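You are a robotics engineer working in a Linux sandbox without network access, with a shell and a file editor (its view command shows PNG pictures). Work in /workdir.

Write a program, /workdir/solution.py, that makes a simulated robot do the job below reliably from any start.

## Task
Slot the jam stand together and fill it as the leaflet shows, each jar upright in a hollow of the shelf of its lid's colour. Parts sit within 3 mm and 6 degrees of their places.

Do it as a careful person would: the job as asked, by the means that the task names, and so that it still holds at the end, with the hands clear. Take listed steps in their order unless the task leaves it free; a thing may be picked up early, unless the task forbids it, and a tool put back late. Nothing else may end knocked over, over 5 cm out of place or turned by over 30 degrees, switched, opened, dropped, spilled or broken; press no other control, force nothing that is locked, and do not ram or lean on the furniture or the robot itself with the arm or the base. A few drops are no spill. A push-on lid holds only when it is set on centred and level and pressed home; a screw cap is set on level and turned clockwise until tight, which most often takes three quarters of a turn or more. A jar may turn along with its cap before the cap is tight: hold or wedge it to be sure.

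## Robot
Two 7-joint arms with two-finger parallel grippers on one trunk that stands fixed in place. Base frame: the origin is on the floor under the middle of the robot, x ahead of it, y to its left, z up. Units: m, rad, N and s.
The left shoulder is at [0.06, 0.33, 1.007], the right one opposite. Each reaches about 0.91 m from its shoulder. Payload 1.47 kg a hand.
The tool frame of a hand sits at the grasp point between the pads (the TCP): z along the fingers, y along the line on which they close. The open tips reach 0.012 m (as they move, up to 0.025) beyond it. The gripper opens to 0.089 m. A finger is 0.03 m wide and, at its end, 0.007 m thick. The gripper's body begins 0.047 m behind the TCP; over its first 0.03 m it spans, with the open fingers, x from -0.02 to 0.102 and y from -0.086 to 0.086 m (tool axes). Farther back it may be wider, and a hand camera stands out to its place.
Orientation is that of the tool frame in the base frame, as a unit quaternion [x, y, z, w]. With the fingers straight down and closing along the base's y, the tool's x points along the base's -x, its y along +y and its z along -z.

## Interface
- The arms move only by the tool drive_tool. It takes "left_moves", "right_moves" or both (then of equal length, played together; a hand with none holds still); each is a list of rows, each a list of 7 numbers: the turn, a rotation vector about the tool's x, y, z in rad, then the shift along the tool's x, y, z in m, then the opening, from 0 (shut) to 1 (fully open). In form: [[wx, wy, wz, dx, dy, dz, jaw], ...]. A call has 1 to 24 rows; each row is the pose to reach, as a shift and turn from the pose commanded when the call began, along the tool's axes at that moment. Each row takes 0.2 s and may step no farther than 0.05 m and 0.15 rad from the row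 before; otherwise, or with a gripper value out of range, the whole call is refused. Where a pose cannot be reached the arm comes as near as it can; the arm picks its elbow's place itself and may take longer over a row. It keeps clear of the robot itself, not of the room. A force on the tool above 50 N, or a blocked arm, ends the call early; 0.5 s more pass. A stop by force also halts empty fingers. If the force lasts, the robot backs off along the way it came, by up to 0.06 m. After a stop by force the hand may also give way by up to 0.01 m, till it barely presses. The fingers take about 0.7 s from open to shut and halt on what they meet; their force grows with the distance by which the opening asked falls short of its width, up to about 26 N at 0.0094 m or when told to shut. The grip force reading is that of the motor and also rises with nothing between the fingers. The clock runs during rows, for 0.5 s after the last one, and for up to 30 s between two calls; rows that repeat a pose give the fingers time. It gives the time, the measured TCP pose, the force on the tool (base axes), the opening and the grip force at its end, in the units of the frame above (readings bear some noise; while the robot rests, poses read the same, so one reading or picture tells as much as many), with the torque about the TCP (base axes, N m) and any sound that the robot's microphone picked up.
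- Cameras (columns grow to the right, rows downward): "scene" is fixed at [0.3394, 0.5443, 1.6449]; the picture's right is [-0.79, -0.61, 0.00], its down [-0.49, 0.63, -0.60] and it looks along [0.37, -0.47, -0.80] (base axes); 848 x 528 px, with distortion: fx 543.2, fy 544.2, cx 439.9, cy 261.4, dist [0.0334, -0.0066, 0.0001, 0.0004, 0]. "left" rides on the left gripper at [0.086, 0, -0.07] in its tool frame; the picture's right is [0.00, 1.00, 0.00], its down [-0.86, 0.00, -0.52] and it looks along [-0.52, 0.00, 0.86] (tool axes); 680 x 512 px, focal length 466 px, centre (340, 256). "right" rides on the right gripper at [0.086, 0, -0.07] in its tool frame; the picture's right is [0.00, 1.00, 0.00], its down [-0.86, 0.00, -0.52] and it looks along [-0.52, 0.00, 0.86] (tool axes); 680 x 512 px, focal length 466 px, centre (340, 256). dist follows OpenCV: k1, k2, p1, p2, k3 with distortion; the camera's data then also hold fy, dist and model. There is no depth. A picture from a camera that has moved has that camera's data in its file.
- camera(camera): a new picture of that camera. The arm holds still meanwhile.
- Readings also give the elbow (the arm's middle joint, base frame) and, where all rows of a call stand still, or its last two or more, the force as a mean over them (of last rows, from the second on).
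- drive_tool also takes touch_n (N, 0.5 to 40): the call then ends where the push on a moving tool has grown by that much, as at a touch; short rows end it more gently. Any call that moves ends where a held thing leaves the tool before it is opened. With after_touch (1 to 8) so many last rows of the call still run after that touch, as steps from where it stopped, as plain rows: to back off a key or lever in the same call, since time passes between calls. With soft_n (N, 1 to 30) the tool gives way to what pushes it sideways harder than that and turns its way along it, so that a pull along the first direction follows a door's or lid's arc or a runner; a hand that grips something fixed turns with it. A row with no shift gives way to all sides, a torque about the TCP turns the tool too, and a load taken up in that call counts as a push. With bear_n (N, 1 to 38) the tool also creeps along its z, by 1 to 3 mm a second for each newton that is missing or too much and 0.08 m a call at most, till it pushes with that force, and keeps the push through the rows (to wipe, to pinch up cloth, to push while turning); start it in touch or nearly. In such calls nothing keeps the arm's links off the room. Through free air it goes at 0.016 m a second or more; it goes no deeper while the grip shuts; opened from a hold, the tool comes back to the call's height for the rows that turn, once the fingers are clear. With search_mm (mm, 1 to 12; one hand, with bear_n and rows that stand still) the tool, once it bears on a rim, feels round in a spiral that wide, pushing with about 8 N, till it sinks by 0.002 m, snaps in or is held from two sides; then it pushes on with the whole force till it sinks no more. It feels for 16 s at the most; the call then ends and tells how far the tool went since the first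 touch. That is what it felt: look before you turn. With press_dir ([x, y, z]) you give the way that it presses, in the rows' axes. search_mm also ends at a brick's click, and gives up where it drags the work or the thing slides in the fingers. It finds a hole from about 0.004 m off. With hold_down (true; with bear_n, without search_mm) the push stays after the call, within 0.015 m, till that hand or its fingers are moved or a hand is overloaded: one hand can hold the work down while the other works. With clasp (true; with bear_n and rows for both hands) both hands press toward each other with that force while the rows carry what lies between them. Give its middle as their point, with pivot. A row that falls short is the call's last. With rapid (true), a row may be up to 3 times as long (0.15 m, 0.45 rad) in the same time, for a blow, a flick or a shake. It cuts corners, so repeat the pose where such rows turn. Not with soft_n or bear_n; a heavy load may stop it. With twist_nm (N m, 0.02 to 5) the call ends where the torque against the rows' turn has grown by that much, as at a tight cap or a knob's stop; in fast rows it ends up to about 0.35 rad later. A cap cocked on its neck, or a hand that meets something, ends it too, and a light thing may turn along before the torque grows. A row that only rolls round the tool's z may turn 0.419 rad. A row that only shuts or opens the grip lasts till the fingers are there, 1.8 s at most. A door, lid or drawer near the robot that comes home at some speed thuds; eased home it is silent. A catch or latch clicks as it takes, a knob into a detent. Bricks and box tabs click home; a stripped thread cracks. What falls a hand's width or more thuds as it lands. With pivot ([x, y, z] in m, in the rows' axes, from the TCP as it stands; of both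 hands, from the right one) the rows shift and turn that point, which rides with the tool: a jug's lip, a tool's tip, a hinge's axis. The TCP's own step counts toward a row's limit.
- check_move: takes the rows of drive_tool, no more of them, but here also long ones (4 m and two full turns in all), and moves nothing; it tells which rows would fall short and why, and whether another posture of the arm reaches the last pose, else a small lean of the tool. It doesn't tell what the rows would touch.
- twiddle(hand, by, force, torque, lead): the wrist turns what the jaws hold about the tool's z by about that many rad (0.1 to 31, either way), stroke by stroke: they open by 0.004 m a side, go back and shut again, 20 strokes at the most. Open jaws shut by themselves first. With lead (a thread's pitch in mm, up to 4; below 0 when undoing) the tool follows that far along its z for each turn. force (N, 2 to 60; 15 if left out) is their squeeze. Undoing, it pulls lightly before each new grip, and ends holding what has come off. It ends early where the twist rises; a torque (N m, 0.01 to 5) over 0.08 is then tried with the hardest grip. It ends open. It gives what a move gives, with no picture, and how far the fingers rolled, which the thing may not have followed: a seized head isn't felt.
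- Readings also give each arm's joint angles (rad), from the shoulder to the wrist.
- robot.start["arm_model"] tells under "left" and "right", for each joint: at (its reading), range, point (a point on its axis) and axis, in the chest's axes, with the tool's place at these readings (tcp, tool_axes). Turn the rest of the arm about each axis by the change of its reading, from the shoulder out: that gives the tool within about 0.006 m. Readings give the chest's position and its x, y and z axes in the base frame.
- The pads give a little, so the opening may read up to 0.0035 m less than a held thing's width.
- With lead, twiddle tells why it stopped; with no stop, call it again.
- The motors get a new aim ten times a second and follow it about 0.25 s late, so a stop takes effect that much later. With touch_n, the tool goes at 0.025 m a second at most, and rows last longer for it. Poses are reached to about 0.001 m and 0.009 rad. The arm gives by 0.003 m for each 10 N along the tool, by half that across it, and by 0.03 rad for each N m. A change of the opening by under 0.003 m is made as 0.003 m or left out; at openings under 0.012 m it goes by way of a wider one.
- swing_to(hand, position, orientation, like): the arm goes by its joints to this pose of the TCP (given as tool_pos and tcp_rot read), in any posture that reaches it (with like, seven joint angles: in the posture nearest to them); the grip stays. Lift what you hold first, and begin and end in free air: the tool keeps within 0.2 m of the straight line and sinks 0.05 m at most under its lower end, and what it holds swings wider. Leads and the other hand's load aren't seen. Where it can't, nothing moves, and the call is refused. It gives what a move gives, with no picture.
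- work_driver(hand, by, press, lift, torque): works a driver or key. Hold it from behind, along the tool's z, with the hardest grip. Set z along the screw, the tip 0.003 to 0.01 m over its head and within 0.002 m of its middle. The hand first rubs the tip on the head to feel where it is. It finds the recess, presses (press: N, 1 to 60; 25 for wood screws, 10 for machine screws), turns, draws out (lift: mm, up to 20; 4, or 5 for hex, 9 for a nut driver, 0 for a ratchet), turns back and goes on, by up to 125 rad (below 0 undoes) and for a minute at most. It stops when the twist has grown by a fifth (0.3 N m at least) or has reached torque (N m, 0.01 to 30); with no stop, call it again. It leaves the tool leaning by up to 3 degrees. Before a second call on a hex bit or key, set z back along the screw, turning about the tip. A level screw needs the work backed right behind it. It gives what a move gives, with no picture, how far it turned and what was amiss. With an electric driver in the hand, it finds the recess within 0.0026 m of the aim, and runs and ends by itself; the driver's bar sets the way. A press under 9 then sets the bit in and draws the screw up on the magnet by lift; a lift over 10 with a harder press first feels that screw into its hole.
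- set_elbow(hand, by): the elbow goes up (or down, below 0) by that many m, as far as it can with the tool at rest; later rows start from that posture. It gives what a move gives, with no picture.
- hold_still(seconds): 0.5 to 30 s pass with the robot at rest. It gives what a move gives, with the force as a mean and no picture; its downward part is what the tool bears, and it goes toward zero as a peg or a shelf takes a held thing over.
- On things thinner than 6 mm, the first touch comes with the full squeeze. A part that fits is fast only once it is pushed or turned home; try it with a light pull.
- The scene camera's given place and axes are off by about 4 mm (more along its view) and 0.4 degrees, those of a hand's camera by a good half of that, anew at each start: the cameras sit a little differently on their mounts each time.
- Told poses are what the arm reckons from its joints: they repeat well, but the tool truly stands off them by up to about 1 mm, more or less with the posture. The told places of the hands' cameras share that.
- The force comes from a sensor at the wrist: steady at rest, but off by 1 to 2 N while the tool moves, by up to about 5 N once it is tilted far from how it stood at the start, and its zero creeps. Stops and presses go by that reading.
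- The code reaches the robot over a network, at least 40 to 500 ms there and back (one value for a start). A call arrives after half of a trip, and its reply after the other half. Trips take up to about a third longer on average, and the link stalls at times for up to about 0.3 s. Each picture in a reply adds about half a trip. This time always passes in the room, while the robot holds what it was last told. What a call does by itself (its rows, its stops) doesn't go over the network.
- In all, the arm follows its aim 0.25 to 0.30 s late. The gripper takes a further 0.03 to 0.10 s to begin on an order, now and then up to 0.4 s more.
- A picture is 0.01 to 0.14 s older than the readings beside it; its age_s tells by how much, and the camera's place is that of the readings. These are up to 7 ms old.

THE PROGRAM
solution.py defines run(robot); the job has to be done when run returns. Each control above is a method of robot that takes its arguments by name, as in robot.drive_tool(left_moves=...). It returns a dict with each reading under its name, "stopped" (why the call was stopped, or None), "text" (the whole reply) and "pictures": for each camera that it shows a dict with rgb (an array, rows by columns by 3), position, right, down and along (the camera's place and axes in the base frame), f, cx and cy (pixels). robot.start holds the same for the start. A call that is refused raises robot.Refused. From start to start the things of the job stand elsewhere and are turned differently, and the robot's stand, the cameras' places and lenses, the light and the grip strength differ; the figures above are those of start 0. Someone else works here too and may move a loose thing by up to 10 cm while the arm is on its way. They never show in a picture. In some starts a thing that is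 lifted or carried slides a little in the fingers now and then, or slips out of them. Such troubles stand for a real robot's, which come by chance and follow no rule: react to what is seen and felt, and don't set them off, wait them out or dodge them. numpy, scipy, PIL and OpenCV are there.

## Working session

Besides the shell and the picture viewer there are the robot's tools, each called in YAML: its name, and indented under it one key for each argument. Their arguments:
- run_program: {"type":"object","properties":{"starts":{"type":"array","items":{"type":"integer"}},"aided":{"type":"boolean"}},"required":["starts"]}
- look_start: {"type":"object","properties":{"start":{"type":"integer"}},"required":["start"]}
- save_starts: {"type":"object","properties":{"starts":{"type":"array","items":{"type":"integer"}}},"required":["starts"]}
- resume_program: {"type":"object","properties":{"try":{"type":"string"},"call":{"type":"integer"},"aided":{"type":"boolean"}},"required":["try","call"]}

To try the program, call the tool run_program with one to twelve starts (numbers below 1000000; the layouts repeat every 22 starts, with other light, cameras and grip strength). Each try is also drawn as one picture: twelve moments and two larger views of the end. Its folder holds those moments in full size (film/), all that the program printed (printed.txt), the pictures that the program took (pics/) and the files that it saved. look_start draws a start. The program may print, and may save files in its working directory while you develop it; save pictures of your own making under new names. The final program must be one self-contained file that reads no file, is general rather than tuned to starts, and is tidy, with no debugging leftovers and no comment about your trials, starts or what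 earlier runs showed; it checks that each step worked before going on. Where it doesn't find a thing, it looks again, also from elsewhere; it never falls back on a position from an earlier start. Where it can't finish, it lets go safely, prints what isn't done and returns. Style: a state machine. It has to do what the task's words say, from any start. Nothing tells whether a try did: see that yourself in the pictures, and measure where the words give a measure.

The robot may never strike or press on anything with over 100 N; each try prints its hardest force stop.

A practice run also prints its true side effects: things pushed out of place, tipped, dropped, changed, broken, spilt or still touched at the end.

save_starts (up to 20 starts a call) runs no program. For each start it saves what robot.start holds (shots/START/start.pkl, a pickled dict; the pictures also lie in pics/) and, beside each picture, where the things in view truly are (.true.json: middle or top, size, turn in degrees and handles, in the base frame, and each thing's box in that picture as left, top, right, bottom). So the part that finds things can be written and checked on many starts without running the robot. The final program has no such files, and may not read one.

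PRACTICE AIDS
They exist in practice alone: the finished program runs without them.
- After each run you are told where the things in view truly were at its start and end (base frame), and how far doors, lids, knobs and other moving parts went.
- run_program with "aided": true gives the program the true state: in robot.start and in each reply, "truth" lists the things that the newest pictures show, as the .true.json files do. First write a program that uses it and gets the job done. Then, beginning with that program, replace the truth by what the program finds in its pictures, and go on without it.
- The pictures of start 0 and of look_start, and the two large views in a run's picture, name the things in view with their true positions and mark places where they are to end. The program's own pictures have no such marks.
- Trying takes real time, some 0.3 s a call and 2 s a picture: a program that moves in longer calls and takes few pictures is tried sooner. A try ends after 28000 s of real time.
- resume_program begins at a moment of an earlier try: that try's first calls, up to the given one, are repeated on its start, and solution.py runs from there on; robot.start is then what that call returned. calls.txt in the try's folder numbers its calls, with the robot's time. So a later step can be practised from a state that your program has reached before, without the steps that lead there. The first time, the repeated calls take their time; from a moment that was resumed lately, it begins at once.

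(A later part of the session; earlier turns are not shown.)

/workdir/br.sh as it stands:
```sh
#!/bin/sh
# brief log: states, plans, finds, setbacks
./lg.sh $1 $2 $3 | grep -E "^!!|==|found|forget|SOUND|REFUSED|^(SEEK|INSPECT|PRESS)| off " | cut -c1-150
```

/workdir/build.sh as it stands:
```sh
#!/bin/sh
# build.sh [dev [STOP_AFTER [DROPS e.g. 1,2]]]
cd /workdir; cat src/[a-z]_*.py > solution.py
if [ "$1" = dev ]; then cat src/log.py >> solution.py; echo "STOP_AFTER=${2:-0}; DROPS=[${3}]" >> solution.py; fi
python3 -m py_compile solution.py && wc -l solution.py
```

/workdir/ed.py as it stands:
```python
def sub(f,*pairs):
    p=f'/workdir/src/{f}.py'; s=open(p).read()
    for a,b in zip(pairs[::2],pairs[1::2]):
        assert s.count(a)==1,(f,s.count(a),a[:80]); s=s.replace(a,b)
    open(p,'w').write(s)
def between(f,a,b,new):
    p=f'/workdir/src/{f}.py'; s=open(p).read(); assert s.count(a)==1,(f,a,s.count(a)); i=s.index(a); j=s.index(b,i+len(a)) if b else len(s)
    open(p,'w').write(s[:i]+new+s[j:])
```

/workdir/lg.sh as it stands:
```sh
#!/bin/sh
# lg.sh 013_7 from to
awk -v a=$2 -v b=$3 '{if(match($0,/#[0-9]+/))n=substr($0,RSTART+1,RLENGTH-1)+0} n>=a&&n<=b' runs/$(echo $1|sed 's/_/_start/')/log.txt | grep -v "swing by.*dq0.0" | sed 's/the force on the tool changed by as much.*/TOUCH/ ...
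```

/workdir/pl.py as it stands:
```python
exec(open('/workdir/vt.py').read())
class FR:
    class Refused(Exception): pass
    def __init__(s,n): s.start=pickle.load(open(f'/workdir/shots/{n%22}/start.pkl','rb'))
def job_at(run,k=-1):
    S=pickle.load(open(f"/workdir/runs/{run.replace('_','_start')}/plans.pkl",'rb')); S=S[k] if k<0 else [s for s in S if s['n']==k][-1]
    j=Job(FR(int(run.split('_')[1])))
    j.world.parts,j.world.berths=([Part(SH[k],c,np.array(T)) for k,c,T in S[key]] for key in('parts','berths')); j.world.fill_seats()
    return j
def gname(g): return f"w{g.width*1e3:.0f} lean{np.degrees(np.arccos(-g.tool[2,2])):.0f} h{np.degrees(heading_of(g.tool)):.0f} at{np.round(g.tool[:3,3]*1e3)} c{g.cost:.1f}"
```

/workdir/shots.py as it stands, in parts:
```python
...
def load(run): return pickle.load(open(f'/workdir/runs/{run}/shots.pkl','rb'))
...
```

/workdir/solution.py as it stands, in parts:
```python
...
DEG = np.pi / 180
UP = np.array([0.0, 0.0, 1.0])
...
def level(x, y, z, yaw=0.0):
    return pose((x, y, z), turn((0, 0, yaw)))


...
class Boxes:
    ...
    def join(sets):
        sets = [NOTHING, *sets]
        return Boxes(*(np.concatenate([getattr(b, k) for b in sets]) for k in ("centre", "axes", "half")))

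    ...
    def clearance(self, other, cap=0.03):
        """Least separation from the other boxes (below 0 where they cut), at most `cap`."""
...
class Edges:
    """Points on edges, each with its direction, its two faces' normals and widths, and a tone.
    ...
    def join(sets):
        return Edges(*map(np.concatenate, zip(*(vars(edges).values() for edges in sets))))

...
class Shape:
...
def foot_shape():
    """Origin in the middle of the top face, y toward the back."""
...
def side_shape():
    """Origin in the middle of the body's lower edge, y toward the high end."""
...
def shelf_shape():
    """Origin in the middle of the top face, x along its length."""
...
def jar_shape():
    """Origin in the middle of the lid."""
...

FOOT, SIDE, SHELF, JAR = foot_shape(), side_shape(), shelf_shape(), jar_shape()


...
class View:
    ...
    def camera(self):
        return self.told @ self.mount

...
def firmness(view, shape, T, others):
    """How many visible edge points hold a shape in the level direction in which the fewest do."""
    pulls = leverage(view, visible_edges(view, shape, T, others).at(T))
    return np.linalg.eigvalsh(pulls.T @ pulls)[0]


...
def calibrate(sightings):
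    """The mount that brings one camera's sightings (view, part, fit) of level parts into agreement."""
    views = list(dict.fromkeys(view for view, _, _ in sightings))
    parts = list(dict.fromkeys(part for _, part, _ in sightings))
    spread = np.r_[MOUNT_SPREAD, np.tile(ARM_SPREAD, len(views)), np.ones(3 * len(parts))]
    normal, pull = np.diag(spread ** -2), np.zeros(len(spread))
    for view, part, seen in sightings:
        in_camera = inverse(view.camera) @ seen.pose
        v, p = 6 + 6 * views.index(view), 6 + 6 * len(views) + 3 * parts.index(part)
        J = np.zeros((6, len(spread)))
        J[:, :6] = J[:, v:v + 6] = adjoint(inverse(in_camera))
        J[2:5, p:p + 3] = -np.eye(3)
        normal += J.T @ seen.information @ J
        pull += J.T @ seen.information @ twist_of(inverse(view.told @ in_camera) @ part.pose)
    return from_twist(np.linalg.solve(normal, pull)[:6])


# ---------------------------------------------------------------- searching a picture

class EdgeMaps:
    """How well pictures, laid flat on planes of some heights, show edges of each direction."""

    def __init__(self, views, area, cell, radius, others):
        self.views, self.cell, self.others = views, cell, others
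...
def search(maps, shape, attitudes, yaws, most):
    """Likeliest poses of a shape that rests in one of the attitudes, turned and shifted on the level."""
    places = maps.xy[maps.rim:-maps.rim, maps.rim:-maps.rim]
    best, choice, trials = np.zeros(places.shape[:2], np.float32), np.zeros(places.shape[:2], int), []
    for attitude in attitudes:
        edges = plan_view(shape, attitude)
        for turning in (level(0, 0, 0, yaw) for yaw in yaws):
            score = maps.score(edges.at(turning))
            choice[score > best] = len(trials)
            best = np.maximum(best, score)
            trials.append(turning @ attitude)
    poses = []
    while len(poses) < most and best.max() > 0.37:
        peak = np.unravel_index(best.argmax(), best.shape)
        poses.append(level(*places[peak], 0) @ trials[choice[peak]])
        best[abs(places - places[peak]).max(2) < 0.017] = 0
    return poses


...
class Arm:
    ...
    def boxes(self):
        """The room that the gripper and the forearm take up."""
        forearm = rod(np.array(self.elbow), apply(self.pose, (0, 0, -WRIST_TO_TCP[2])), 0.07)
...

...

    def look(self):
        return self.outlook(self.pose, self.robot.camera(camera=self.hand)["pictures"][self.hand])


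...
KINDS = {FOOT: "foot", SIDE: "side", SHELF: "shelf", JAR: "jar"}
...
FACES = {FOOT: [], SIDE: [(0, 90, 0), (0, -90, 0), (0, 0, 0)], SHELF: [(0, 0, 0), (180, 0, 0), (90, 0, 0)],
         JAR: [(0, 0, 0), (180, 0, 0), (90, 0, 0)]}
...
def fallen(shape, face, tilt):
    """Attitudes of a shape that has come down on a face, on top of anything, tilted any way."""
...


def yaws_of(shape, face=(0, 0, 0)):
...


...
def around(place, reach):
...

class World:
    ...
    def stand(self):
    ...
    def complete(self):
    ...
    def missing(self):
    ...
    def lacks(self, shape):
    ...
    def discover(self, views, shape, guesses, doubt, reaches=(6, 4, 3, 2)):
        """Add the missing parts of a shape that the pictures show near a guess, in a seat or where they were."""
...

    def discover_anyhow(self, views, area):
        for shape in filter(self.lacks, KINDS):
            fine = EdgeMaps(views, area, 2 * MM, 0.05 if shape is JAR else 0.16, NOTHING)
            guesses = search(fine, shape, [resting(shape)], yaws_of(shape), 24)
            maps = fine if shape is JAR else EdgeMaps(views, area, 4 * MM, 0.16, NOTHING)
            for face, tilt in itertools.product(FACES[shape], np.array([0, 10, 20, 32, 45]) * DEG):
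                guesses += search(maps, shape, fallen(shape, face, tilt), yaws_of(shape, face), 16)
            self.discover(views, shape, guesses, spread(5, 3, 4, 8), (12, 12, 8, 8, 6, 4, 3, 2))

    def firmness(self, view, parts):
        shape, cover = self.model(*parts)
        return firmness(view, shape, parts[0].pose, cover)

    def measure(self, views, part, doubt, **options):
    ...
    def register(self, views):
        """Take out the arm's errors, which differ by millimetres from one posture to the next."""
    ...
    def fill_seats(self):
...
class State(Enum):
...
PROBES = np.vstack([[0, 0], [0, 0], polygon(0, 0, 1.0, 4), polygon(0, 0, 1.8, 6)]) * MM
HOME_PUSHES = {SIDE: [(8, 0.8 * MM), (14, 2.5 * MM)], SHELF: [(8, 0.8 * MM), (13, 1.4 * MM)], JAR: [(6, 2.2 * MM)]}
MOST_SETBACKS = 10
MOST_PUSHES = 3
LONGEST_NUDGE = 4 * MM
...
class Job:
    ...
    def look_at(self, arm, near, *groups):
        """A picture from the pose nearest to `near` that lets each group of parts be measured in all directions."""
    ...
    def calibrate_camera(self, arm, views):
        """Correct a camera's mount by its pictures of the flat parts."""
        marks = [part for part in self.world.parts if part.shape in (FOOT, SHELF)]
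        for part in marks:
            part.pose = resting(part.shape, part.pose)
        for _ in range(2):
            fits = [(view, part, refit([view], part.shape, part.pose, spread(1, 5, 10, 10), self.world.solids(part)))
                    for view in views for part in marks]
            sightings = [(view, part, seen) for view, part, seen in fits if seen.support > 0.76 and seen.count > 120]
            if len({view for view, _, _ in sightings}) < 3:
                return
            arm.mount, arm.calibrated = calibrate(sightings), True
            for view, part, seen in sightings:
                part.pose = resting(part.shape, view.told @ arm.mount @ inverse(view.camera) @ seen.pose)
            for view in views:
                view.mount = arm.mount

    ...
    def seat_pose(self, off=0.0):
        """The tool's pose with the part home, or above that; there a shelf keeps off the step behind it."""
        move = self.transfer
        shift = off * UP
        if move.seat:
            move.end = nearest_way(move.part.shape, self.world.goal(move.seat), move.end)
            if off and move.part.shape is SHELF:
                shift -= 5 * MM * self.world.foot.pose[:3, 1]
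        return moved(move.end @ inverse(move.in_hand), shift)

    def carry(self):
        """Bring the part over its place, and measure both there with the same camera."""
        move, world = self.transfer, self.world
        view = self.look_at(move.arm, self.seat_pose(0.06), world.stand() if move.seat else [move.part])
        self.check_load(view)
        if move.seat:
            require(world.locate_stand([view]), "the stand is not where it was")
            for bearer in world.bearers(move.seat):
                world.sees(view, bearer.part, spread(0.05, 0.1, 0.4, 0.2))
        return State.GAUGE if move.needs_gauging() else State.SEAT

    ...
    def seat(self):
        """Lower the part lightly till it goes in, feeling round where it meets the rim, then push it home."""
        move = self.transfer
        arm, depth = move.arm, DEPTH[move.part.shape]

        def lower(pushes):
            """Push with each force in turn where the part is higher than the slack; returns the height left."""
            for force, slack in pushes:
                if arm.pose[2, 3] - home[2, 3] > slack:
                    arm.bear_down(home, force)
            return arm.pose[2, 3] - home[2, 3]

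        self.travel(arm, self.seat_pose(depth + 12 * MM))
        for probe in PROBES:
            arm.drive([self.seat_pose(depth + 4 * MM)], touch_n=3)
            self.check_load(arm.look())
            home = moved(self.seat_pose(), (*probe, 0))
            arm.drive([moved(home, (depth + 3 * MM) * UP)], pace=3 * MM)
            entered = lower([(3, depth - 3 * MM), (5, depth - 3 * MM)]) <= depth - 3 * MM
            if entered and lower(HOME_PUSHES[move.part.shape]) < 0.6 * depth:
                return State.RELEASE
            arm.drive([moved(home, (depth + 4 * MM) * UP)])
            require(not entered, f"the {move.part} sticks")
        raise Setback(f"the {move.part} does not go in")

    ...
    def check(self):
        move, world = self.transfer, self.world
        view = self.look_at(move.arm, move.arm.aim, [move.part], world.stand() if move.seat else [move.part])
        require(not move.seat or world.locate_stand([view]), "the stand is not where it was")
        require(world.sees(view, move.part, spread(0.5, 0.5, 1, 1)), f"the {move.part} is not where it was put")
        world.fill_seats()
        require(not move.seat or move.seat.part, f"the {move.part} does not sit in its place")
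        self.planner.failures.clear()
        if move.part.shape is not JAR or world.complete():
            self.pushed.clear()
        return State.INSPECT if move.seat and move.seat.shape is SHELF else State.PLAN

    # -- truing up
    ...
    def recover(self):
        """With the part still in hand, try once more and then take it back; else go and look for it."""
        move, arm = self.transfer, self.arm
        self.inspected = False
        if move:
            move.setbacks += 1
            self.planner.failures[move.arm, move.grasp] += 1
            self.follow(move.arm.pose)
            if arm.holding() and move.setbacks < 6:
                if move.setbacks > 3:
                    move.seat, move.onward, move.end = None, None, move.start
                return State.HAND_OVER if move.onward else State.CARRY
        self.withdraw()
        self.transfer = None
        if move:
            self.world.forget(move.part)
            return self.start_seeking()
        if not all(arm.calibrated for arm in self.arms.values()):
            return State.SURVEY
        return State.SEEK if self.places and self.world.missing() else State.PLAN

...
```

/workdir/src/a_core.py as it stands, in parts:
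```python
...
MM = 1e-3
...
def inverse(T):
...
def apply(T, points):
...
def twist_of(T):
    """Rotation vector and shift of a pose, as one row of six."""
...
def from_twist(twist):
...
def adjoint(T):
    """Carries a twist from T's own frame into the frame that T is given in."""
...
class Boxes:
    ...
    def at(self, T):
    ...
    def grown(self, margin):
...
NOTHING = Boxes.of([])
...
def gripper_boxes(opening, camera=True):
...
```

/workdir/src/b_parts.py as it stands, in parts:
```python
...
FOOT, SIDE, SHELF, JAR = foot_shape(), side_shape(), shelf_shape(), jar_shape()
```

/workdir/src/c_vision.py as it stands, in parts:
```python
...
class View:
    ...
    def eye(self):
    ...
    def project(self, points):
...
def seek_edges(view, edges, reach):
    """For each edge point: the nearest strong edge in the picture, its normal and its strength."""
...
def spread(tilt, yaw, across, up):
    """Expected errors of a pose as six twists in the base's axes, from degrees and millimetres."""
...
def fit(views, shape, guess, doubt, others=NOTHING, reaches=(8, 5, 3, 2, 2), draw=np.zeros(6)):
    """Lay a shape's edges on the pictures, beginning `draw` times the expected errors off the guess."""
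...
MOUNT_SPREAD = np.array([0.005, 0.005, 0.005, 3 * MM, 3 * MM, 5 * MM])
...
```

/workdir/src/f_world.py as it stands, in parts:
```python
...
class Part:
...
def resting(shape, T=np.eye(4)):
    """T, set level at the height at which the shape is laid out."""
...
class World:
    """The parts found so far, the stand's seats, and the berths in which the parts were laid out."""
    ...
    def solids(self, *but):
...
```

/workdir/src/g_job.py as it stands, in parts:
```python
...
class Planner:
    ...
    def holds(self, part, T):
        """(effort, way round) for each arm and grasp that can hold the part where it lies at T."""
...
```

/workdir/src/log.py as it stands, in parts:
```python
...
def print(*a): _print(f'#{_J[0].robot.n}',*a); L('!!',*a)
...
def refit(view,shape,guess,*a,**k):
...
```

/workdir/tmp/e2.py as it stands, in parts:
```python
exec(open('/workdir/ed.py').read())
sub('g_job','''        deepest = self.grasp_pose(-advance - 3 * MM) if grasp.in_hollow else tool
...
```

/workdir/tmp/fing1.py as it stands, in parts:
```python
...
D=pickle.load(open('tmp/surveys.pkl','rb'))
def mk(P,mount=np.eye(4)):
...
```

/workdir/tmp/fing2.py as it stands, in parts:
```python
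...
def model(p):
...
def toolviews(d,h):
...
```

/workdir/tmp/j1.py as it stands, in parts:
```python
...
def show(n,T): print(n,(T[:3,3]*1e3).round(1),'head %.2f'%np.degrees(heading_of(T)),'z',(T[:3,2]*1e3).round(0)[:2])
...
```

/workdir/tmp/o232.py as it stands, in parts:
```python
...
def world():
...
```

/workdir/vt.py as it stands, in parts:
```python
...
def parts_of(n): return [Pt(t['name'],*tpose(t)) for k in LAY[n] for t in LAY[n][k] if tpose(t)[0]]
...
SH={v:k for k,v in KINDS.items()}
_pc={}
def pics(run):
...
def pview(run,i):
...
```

```bash
cd /workdir && cat > tmp/fing4.py <<'P'
exec(open('/workdir/tmp/fing2.py').read().split("\nif __name__")[0])
import warnings; warnings.simplefilter('ignore')
p=np.array([10.6,14.7,7.85,10.7,14.2,0]); S=model(p); out=[]
for d in D:
    for h in('left','right'):
        vs=toolviews(d,h)
        f=refit(vs,S,np.eye(4),spread(.4,.4,2,2),NOTHING,reaches=(12,8,5,3,2,2))
        obs=[]
        for v in vs:
            e=S.edges.at(f.pose); fo,no,st=seek_edges(v,e,3); st=st*v.holds(v.project(e.point),6)
            obs.append(np.where(st>.7,((fo-v.project(e.point))*no).sum(1),np.nan))
        med=np.nanmedian(obs,0)
        out.append(dict(run=d['run'],hand=h,pose=f.pose,support=f.support,found=v.project(e.point)+med[:,None]*no,normal=no,cam=v.camera,told=v.told))
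pickle.dump(out,open('tmp/fingobs.pkl','wb'))
tw=np.array([twist_of(o['pose'])*1e3 for o in out]); print(tw.mean(0),tw.std(0),abs(tw).max(0)); print(np.percentile([o['support'] for o in out],[0,2,10,50]))
P
time python3 tmp/fing4.py; cat > tmp/fing5.py <<'P'
exec(open('/workdir/pl.py').read())
exec("def lines"+open('/workdir/tmp/fing2.py').read().split("def lines")[1].split("CP=None")[0])
O=pickle.load(open('tmp/fingobs.pkl','rb'))
p=np.array([10.6,14.7,7.85,10.7,14.2,0])
def res(o,pts,tw):
    l=apply(inverse(o['cam'])@from_twist(tw),pts); px=np.array([339.5,255.5])+465.8*l[:,:2]/l[:,2:]
    return np.nan_to_num(((px-o['found'])*o['normal']).sum(1))
TW=[twist_of(o['pose']) for o in O]; prior=np.diag(np.array([.003]*3+[.5e-3]*3)**-2)
for it in range(4):
    pts=model(p).edges.point; dp=[model(p+e*1e-3).edges.point for e in np.eye(6)]
    A=np.diag([0,0,0,0,0,float(sys.argv[1])]); g=-A@p; keep=[]; R=[]
    for o,tw in zip(O,TW):
        r=res(o,pts,tw); Jt=np.array([res(o,pts,tw+e*1e-6)-r for e in np.eye(6)]).T/1e-6; Jp=np.array([res(o,q,tw)-r for q in dp]).T/1e-3
        w=1/(1+(r/.5)**2)**2; H=Jt.T@(w[:,None]*Jt)+prior; B=Jt.T@(w[:,None]*Jp); b=Jt.T@(w*r)+prior@tw
        A+=Jp.T@(w[:,None]*Jp)-B.T@np.linalg.solve(H,B); g-=Jp.T@(w*r)-B.T@np.linalg.solve(H,b); keep.append((H,B,b)); R.append(r)
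    d=np.linalg.solve(A,g); p=p+d; TW=[tw-np.linalg.solve(H,b+B@d) for tw,(H,B,b) in zip(TW,keep)]
    print(p,'rms %.2f'%(np.median(abs(np.array(R)))*1.48),np.mean(TW,0)*1e3,np.std(TW,0)*1e3)
print(np.mean(R,0)); print(np.sqrt(np.diag(np.linalg.inv(H-prior)))*1e3)
for o,tw in sorted(zip(O,TW),key=lambda x:-np.linalg.norm(x[1][3:]))[:20]: print(o['run'],o['hand'],tw*1e3,'%.2f'%o['support'])
P
python3 tmp/fing5.py 100
```

```text
[-0.56  4.83 -0.45 -0.   -0.18 -0.14] [2.33 1.59 1.93 0.27 0.39 0.59] [6.94 8.11 6.26 0.93 2.1  2.55]
[0.55 0.59 0.67 0.78]
[10.66 14.79  7.74 10.56 13.98  0.12] rms 0.35 [-0.1  -0.11  0.09  0.01 -0.17  0.  ] [1.14 0.32 0.92 0.26 0.38 0.57]
[10.66 14.72  7.74 10.58 13.97  0.12] rms 0.20 [-0.11 -0.24  0.08  0.01 -0.17  0.  ] [1.11 0.31 0.9  0.26 0.38 0.56]
[10.66 14.7   7.74 10.59 13.96  0.12] rms 0.18 [-0.11 -0.26  0.07  0.01 -0.17  0.  ] [1.1  0.31 0.89 0.26 0.38 0.56]
[10.66 14.68  7.74 10.6  13.96  0.12] rms 0.17 [-0.12 -0.26  0.07  0.01 -0.17  0.  ] [1.1  0.31 0.89 0.26 0.38 0.56]
[ 0.01 -0.01  0.02  0.01  0.01 -0.   -0.01  0.03  0.02  0.02  0.    0.01  0.01  0.03  0.02  0.05  0.04  0.03 -0.   -0.01 -0.    0.02 -0.   -0.02 -0.05 -0.02 -0.01  0.01
  0.03  0.04  0.04  0.02 -0.22 -0.18 -0.15 -0.1  -0.07 -0.02 -0.02  0.06  0.1   0.12  0.17  0.21  0.19  0.05  0.03  0.04  0.02  0.02  0.02 -0.   -0.   -0.01 -0.02 -0.05
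 -0.06 -0.08 -0.07 -0.1  -0.09 -0.09 -0.07 -0.06 -0.07 -0.05 -0.02  0.03  0.02  0.02  0.05  0.    0.01  0.01  0.01 -0.06 -0.1   0.24  0.19  0.17  0.16  0.14  0.11  0.07
 -0.   -0.02 -0.   -0.08 -0.11 -0.13]
[4.78 6.66 5.42 0.07 0.16 0.08]
048_start166 right [ 0.84 -0.01  0.94  0.25 -1.99  2.19] 0.76
036_start96 right [-1.8  -0.38  1.79  0.45 -0.66 -2.27] 0.80
027_start30 right [-1.88 -0.32  0.33  0.24  0.76 -1.69] 0.60
026_start30 right [-1.46 -0.21  0.07  0.34  0.71 -1.6 ] 0.74
040_start119 right [ 0.56  0.07 -1.09  0.17  0.28  1.58] 0.67
036_start88 right [ 0.75 -0.11 -0.74  0.04 -0.07  1.61] 0.93
040_start110 right [-1.21 -0.24  1.08  0.62 -0.74 -1.16] 0.64
041_start110 right [-1.26 -0.59  0.99  0.63 -0.84 -1.08] 0.82
027_start47 right [-1.3  -0.11  1.86  0.21 -0.86 -1.17] 0.67
027_start44 left [-0.01 -0.38  0.05  0.61 -0.73 -1.06] 0.74
026_start36 left [-0.25 -0.25  0.5  -0.05  0.02  1.39] 0.79
048_start175 right [-1.45 -0.12 -0.36  0.83  0.93 -0.37] 0.66
032_start79 left [ 1.37  0.18 -0.96 -0.02 -0.8  -0.9 ] 0.72
036_start84 left [ 0.88 -0.79 -0.29  0.7  -0.11 -0.97] 0.72
041_start110 left [-0.69 -0.36  1.05 -0.15 -1.16 -0.23] 0.78
028_start60 left [ 1.36 -0.43 -0.09 -0.59 -0.61  0.82] 0.70
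036_start88 left [ 1.06 -0.46 -0.33  0.46 -0.47 -0.88] 0.85
048_start154 left [-0.82 -0.46  1.28 -0.01 -0.87  0.65] 0.86
040_start110 left [ 0.4  -0.36  0.88  0.01 -1.04 -0.23] 0.79
030_start66 right [ 0.12 -0.51 -1.13  0.25  0.14 -1.02] 0.87
real	0m47.823s
user	0m47.418s
sys	0m0.362s
```

```bash
cd /workdir && cat > tmp/fing6.py <<'P'
exec(open('/workdir/tmp/fing2.py').read().split("\nif __name__")[0])
half=int(sys.argv[1])
S=model(np.array([10.66,14.68,7.74,10.6,13.96,.12])); out=[]
for d in D[half::2]:
    n=int(d['run'].split('start')[1])
    for h in('left','right'):
        W=World(); W.parts=[Part(p.shape,None,p.pose) for p in parts_of(n%22) if p.shape in(FOOT,SHELF)]
        PL=pickle.load(open(f"runs/{d['run']}/plans.pkl",'rb'))
        if PL: W.parts=[Part(SH[k],c,np.array(T)) for k,c,T in PL[0]['parts'] if k in('foot','shelf')]
        vs=[mk(P,d['mounts'][h]) for P in d['survey'] if P['cam']==h]; sight=[]
        for i,v in enumerate(vs):
            v.screens=gripper_boxes(v.width,camera=False).grown(2*MM).at(v.tool)
            for k,p in enumerate(W.parts):
                f=refit([v],p.shape,p.pose,spread(1,5,10,10),W.solids(p),starts=3)
                if f.support>.76 and f.count>120: sight.append((i,k,v.told,v.camera,resting(p.shape,p.pose),f.pose,f.information))
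        tv=toolviews(d,h)
        f=refit(tv,S,np.eye(4),spread(3,3,10,10)*.2,NOTHING,starts=0,reaches=(12,8,5,3,2,2))
        g=fit(tv,S,f.pose,spread(3,3,10,10),NOTHING,reaches=(2,2,2))
        out.append(dict(run=d['run'],hand=h,old=d['mounts'][h],sight=sight,fing=(tv[0].told,tv[0].camera,g.pose,g.information,g.support,g.count)))
pickle.dump(out,open(f'tmp/sight{half}.pkl','wb'))
P
(python3 tmp/fing6.py 0 & python3 tmp/fing6.py 1; wait)
cat > tmp/fing7.py <<'P'
exec(open('/workdir/pl.py').read())
O=sum((pickle.load(open(f'tmp/sight{k}.pkl','rb')) for k in(0,1)),[])
def cal(o,arm,E,wf,ms=MOUNT_SPREAD):
    sp=np.r_[ms,E,np.tile(arm,12),np.ones(12)]; N=np.diag(sp**-2); b=np.zeros(len(sp))
    for i,k,told,cam,pp,T,I in o['sight']:
        ic=inverse(cam)@T; J=np.zeros((6,len(sp))); J[:,:6]=J[:,6:12]=J[:,12+6*i:18+6*i]=adjoint(inverse(ic)); p=84+3*k; J[2:5,p:p+3]=-np.eye(3)
        N+=J.T@I@J; b+=J.T@I@twist_of(inverse(told@ic)@pp)
    told,cam,T,I,_,_=o['fing']; ic=inverse(cam)@T; J=np.zeros((6,len(sp))); J[:,:6]=adjoint(inverse(ic))
    N+=wf*J.T@I@J; b+=wf*J.T@I@twist_of(inverse(told@ic))
    return np.linalg.solve(N,b)[:6]
def sp(r,t): return np.array([r]*3+[t]*3)*1e-3
F=np.array([twist_of(inverse(o['fing'][0])@inverse(o['fing'][2])@o['fing'][1]) for o in O])*1e3
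print('finger only',F.mean(0),F.std(0)); print(np.percentile([o['fing'][4] for o in O],[0,2,10,50]))
wide=np.array([.03]*3+[.02]*3)
A0=np.array([cal(o,sp(.6,.3),sp(1e-3,1e-3),0,wide) for o in O])*1e3
print('table only',A0.mean(0),A0.std(0),'cov with finger',np.sqrt(abs(((A0-A0.mean(0))*(F-F.mean(0))).mean(0))))
for arm,E,wf in [((.6,.3),(1e-3,1e-3),0),((2,.5),(1e-3,1e-3),0),((.6,.3),(1e-3,1e-3),1),((1.2,.5),(1e-3,1e-3),1),((2,.7),(1e-3,1e-3),1),((3,1),(1e-3,1e-3),1),((5,1),(1e-3,1e-3),1),((1.2,.5),(1,.5),1),((1.2,.5),(2,.5),1),((1.2,.5),(1,.5),.2),((1.2,.5),(1,.5),4)]:
    A=np.array([cal(o,sp(*arm),sp(*E),wf,wide) for o in O])*1e3; i=[k for k,o in enumerate(O) if o['run']=='048_start166' and o['hand']=='right'][0]
    print(arm,E,wf,A.mean(0),A.std(0),'166:',A[i])
print(F[i])
P
python3 tmp/fing7.py
```

```text
finger only [ 1.15 -0.61  0.23  0.02 -0.19 -0.64] [3.4  4.8  2.58 1.7  1.6  2.78]
[0.56 0.59 0.68 0.8 ]
table only [ 0.02  0.8  -0.11 -0.35 -0.31 -0.6 ] [2.51 3.11 2.73 1.63 1.7  2.85] cov with finger [2.44 2.98 2.34 1.6  1.61 2.78]
(0.6, 0.3) (0.001, 0.001) 0 [ 0.02  0.8  -0.11 -0.35 -0.31 -0.6 ] [2.51 3.11 2.73 1.63 1.7  2.85] 166: [-12.75  11.13  -0.72  -4.    -3.06   7.98]
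(2, 0.5) (0.001, 0.001) 0 [ 0.    0.73  0.   -0.26 -0.3  -0.61] [2.49 3.01 2.91 1.59 1.66 2.85] 166: [-11.83   8.76  -1.37  -2.7   -2.39   7.98]
(0.6, 0.3) (0.001, 0.001) 1 [ 0.17  0.42 -0.12 -0.13 -0.29 -0.6 ] [2.4  2.84 2.55 1.57 1.63 2.74] 166: [-9.11  7.25  1.34 -1.11 -0.98  6.07]
(1.2, 0.5) (0.001, 0.001) 1 [ 0.18  0.48 -0.12 -0.13 -0.29 -0.61] [2.47 2.94 2.57 1.57 1.63 2.74] 166: [-10.24   7.85   1.47  -1.17  -1.06   6.04]
(2, 0.7) (0.001, 0.001) 1 [ 0.21  0.45 -0.11 -0.13 -0.28 -0.61] [2.52 3.01 2.57 1.57 1.63 2.74] 166: [-10.88   8.21   1.43  -1.21  -1.12   6.04]
(3, 1) (0.001, 0.001) 1 [ 0.26  0.35 -0.08 -0.12 -0.28 -0.61] [2.56 3.08 2.57 1.58 1.63 2.75] 166: [-10.98   8.2    1.45  -1.21  -1.12   6.03]
(5, 1) (0.001, 0.001) 1 [ 0.42  0.19 -0.02 -0.09 -0.26 -0.62] [2.69 3.25 2.55 1.59 1.62 2.75] 166: [-11.23   8.17   1.45  -1.2   -1.15   6.04]
(1.2, 0.5) (1, 0.5) 1 [ 0.24  0.46 -0.11 -0.13 -0.28 -0.61] [2.5  3.09 2.56 1.58 1.63 2.75] 166: [-10.98   8.47   1.26  -1.25  -1.13   6.03]
(1.2, 0.5) (2, 0.5) 1 [ 0.4   0.35 -0.08 -0.12 -0.26 -0.61] [2.62 3.31 2.55 1.59 1.62 2.75] 166: [-11.37   9.12   1.11  -1.33  -1.16   6.05]
(1.2, 0.5) (1, 0.5) 0.2 [ 0.1   0.66 -0.17 -0.16 -0.29 -0.6 ] [2.48 3.03 2.54 1.57 1.63 2.74] 166: [-11.48   8.77   0.78  -1.31  -1.19   6.1 ]
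(1.2, 0.5) (1, 0.5) 4 [ 0.54  0.07  0.01 -0.08 -0.25 -0.62] [2.66 3.41 2.54 1.6  1.62 2.76] 166: [-9.74  7.69  1.59 -1.14 -1.    5.97]
[-7.01  5.83  2.18 -0.89 -0.74  5.86]
```

```bash
cd /workdir && python3 - <<'P'
exec(open('/workdir/ed.py').read())
sub('b_parts','''FOOT, SIDE, SHELF, JAR = foot_shape(), side_shape(), shelf_shape(), jar_shape()
''','''def fingers_shape():
    """The outline that the open fingers show to their own camera; origin at the TCP."""
    lines = np.array([((-10, 44.6, 10.65), (10, 44.6, 10.65)), ((-14.7, 44.6, 7), (-14.7, 44.6, -10)),
                      ((15, 47.6, 10.6), (15, 50.6, 10.6)), ((15, 52.35, 9), (15, 52.35, -1)),
                      ((8, 58.6, -2), (8, 58.6, -22))])
    return Shape(Edges.join(Edges.line(*line * (1, way, 1), (UP, -UP), (1, 1), step=1.5)
                            for line in lines for way in (-1, 1)), NOTHING)


FOOT, SIDE, SHELF, JAR, FINGERS = foot_shape(), side_shape(), shelf_shape(), jar_shape(), fingers_shape()
''')
sub('c_vision','''    """The mount that brings one camera's sightings (view, part, fit) of level parts into agreement."""''',
'''    """The mount that brings a camera's sightings (view, part, fit) of level parts and its fingers into agreement."""''',
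'''        J[:, :6] = J[:, v:v + 6] = adjoint(inverse(in_camera))
        J[2:5, p:p + 3] = -np.eye(3)
''','''        J[:, :6] = adjoint(inverse(in_camera))
        if part.shape is not FINGERS:
            J[:, v:v + 6], J[2:5, p:p + 3] = J[:, :6], -np.eye(3)
''',
'''        poses.append(level(*places[peak], 0) @ trials[choice[peak]])
''','''        T = level(*places[peak], 0) @ trials[choice[peak]]
        if shape.boxes.at(T).clearance(maps.others) > -DEEPEST_CUT:
            poses.append(T)
''',
'''# ---------------------------------------------------------------- searching a picture

''','''# ---------------------------------------------------------------- searching a picture

DEEPEST_CUT = 12 * MM


''')
sub('e_arm','''    def look(self):
''','''    def sight_fingers(self, views):
        """The open fingers as all the pictures show them together, with the tool's frame in place of the base's."""
        views = [copy.copy(view) for view in views]
        for view in views:
            view.told, view.screens = self.camera_place, NOTHING
        seen = refit(views, FINGERS, np.eye(4), spread(0.6, 0.6, 2, 2), NOTHING, reaches=(12, 8, 5, 3, 2, 2))
        return views[0], Part(FINGERS, None, np.eye(4)), seen

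    def look(self):
''')
sub('g_job','''        """Correct a camera's mount by its pictures of the flat parts."""''',
'''        """Correct a camera's mount by its pictures of the flat parts, and then of its fingers too."""''',
'''            arm.mount, arm.calibrated = calibrate(sightings), True
''','''            fingers = [arm.sight_fingers(views)] if arm.calibrated else []
            arm.mount = calibrate(sightings + [(view, part, seen) for view, part, seen in fingers if seen.support > 0.5])
            arm.calibrated = True
''',
'''        view = self.look_at(move.arm, self.seat_pose(0.06), world.stand() if move.seat else [move.part])
''','''        above = self.seat_pose(0.06 + 0.02 * move.setbacks)
        view = self.look_at(move.arm, above, world.stand() if move.seat else [move.part])
''',
'''        """Bring the part over its place, and measure both there with the same camera."""''',
'''        """Bring the part over its place and measure both with the same camera; after a setback, from higher up."""''',
'''        for probe in PROBES:
''','''        for probe in PROBES[:MOST_PROBES[move.part.shape]]:
''',
'''MOST_SETBACKS = 10
''','''MOST_PROBES = {SIDE: 12, SHELF: 2, JAR: 6}
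RETRIES_IN_HAND = {SIDE: 3, SHELF: 1, JAR: 3}
MOST_SETBACKS = 10
''',
'''                if move.setbacks > 3:
''','''                if move.setbacks > RETRIES_IN_HAND[move.part.shape]:
''',
'''        self.planner.failures.clear()
        if move.part.shape is not JAR or world.complete():
            self.pushed.clear()
        return State.INSPECT if move.seat and move.seat.shape is SHELF else State.PLAN
''','''        if move.seat:
            self.planner.failures.clear()
        if move.part.shape is not JAR or world.complete():
            self.pushed.clear()
        return State.INSPECT if move.part.shape is SHELF and (move.seat or move.setbacks) else State.PLAN
''')
between('f_world','    def discover_anyhow(self, views, area):','    def firmness(self','''    def discover_anyhow(self, views, area):
        """Search in every attitude: first in all that the pictures show, then only in what the known parts leave."""
        for others, shape in itertools.product((NOTHING, self.solids().grown(-2 * MM)), KINDS):
            if not self.lacks(shape):
                continue
            fine = EdgeMaps(views, area, 2 * MM, 0.05 if shape is JAR else 0.16, others)
            guesses = search(fine, shape, [resting(shape)], yaws_of(shape), 24)
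            maps = fine if shape is JAR else EdgeMaps(views, area, 4 * MM, 0.16, others)
            for face, tilt in itertools.product(FACES[shape], np.array([0, 10, 20, 32, 45]) * DEG):
                guesses += search(maps, shape, fallen(shape, face, tilt), yaws_of(shape, face), 16)
            self.discover(views, shape, guesses, spread(5, 3, 4, 8), (12, 12, 8, 8, 6, 4, 3, 2))

''')
P
./build.sh; awk 'length>120' solution.py
cat > tmp/seekall.py <<'P'
exec(open('/workdir/pl.py').read())
import re,resource
# replay logged SEEK states that found nothing
for R in sys.argv[1:]:
    R,*lim=R.split(':'); R=R.replace('_','_start'); L=open(f'runs/{R}/log.txt').read()
    blocks=[b for b in re.split(r'\n(?=[A-Z_]+ #)',L) if b.startswith('SEEK') and 'found' not in b]
    for b in blocks[:int(lim[0]) if lim else None]:
        idx=[int(x) for x in re.findall(r' pic (\d+)',b)]
        if not idx or idx[-1]>=len(pics(R)): continue
        vs=[pview(R,i)[0] for i in idx]; v,W,P=pview(R,idx[-1]); W.fill_seats()
        A=sum(np.eye(3)-np.outer(v.camera[:3,2],v.camera[:3,2]) for v in vs)+1e-3*np.outer(UP,UP); c=np.linalg.solve(A,sum((np.eye(3)-np.outer(v.camera[:3,2],v.camera[:3,2]))@v.eye for v in vs)+1e-3*.78*UP)
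        W.register(vs); n=len(W.parts); t0=time.time(); W.discover_anyhow(vs,around(c,.2)); out=[]
        for p in W.parts[n:]:
            m=apply(p.pose,(p.shape.edges.point.min(0)+p.shape.edges.point.max(0))/2)
            tr=[t for i in idx for t in pics(R)[i]['truth'] or [] if KINDS[p.shape] in t['name'].split()[-1]]
            out.append(f"{p} {m} off {min([np.linalg.norm(m-t['centre']) for t in tr]+[9])*1e3:.0f}")
        print(R,b[:10],idx,[KINDS[a] for a,_ in W.missing()],out,'%.0fs'%(time.time()-t0),resource.getrusage(0).ru_maxrss//1024,flush=True)
    _pc.clear()
P
(timeout 560 python3 tmp/seekall.py 048_175:9 > tmp/o1.txt 2>&1 & timeout 560 python3 tmp/seekall.py 048_154:9 > tmp/o2.txt 2>&1; wait); cat tmp/o1.txt tmp/o2.txt
```

```text
2166 solution.py
            arm.mount = calibrate(sightings + [(view, part, seen) for view, part, seen in fingers if seen.support > 0.5])
048_start175 SEEK #473  [111, 112, 113] [] ['purple jar [ 0.65 -0.28  0.78] off 1'] 45s 336
048_start175 SEEK #481  [114, 115, 116] ['jar'] [] 45s 339
048_start175 SEEK #489  [117, 118, 119] [] ['purple jar [ 0.65 -0.28  0.78] off 2'] 43s 341
048_start175 SEEK #498  [120, 121, 122] ['jar'] [] 41s 342
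048_start175 SEEK #508  [123, 124, 125] ['jar'] [] 40s 342
048_start175 SEEK #520  [126, 127, 128] ['jar'] [] 39s 342
048_start175 SEEK #528  [129, 130, 131] ['jar'] [] 41s 342
048_start175 SEEK #537  [132, 133, 134] ['jar'] [] 40s 342
048_start175 SEEK #570  [141, 142, 143] ['jar'] [] 40s 342
048_start154 SEEK #635  [142, 143, 144] ['jar'] [] 42s 339
048_start154 SEEK #643  [145, 146, 147] ['jar'] [] 42s 346
```

```bash
cd /workdir && ./br.sh 048_154 630 1140 | head -40; python3 - <<'P'
exec(open('/workdir/ed.py').read())
sub('g_job','''            fingers = [arm.sight_fingers(views)] if arm.calibrated else []
            arm.mount = calibrate(sightings + [(view, part, seen) for view, part, seen in fingers if seen.support > 0.5])
            arm.calibrated = True
''','''            fingers = arm.sight_fingers(views) if arm.calibrated else []
            arm.mount, arm.calibrated = calibrate(sightings + fingers), True
''')
sub('e_arm','''        """The open fingers as all the pictures show them together, with the tool's frame in place of the base's."""''',
'''        """One sighting of the open fingers from all the pictures, in the tool's frame; none if they don't show."""''',
'''        return views[0], Part(FINGERS, None, np.eye(4)), seen
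''','''        return [(views[0], Part(FINGERS, None, np.eye(4)), seen)] if seen.support > 0.5 else []
''')
P
./build.sh dev 5; awk 'length>120' src/[a-z]_*.py
```

```text
  #633 SOUND ['heard: crash, thud, thud']
!! CARRY: the part left the fingers
     forget orange jar [719.3 -147.1 985.7]
SEEK #635 t1270
SEEK #643 t1289
SEEK #652 t1329
     found orange jar at[685.4 -58.1 843.2] z[-13.8 -2.6 99.0]
  == orange jar right cost 1.5 lean 20 at[-4.1 -0.0 -0.8] w38 from[732.1 -388.2 797.8] to[740.9 -71.8 880.6] 
  off ja[-0.3 -0.2 0.2]
  == orange jar right cost 0.9 lean 10 at[-2.1 -0.0 -0.3] w38 from[740.2 -72.0 880.4] to[745.7 -265.8 798.1] RELAY
  off 
  == orange jar right cost 0.9 lean 10 at[-2.1 -0.0 -0.3] w38 from[745.8 -265.7 797.4] to[740.4 -71.9 880.1] 
  off ja[0.3 -0.5 -0.1]
  == orange jar right cost 0.9 lean 20 at[-4.1 -0.0 -0.8] w38 from[741.1 -72.1 880.5] to[745.7 -265.8 798.1] RELAY
  off 
  == orange jar right cost 1.0 lean 10 at[-2.1 -0.0 -0.3] w38 from[745.8 -266.0 797.2] to[740.8 -71.5 880.4] 
  off ja[-0.4 0.1 0.0]
  == orange jar right cost 1.0 lean 10 at[-2.1 -0.0 -0.3] w38 from[740.3 -71.2 880.4] to[745.7 -265.8 798.1] RELAY
  off 
  == orange jar right cost 1.0 lean 10 at[-2.1 -0.0 -0.3] w38 from[745.4 -266.0 797.5] to[740.5 -71.4 880.3] 
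  off ja[-0.2 0.2 -0.0]
  == orange jar right cost 1.0 lean 10 at[-2.1 -0.0 -0.3] w38 from[740.8 -71.2 880.4] to[745.7 -265.8 798.1] RELAY
  off 
  == orange jar right cost 1.0 lean 10 at[-2.1 -0.0 -0.3] w38 from[745.0 -266.1 797.4] to[740.9 -71.4 880.3] 
  off ja[-0.1 -0.3 0.1]
  == orange jar right cost 1.0 lean 10 at[-2.1 -0.0 -0.3] w38 from[740.6 -71.8 880.5] to[745.7 -265.8 798.1] RELAY
  off 
  == orange jar right cost 1.0 lean 10 at[-2.1 -0.0 -0.3] w38 from[745.3 -265.6 797.2] to[740.8 -71.5 880.3] 
  off ja[-0.1 0.1 -0.0]
  == orange jar right cost 1.0 lean 10 at[-2.1 -0.0 -0.3] w38 from[740.6 -71.6 880.4] to[745.7 -265.8 798.1] RELAY
  off 
  == orange jar right cost 0.9 lean 10 at[-2.1 -0.0 -0.3] w38 from[745.4 -265.6 797.3] to[740.5 -71.6 880.3] 
  off ja[0.2 -0.2 -0.1]
  == orange jar right cost 1.0 lean 10 at[-2.1 -0.0 -0.3] w38 from[741.0 -71.8 880.4] to[745.7 -265.8 798.1] RELAY
  off 
  == orange jar right cost 1.0 lean 10 at[-2.1 -0.0 -0.3] w38 from[745.2 -265.7 797.4] to[740.7 -71.6 880.4] 
  off ja[-0.6 -0.3 0.0]
  == orange jar right cost 0.9 lean 10 at[-2.1 -0.0 -0.3] w38 from[740.3 -71.7 880.6] to[745.7 -265.8 798.1] RELAY
  off 
  == orange jar right cost 1.0 lean 10 at[-2.1 -0.0 -0.3] w38 from[745.1 -266.2 797.4] to[740.9 -71.4 880.4] 
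2269 solution.py
```

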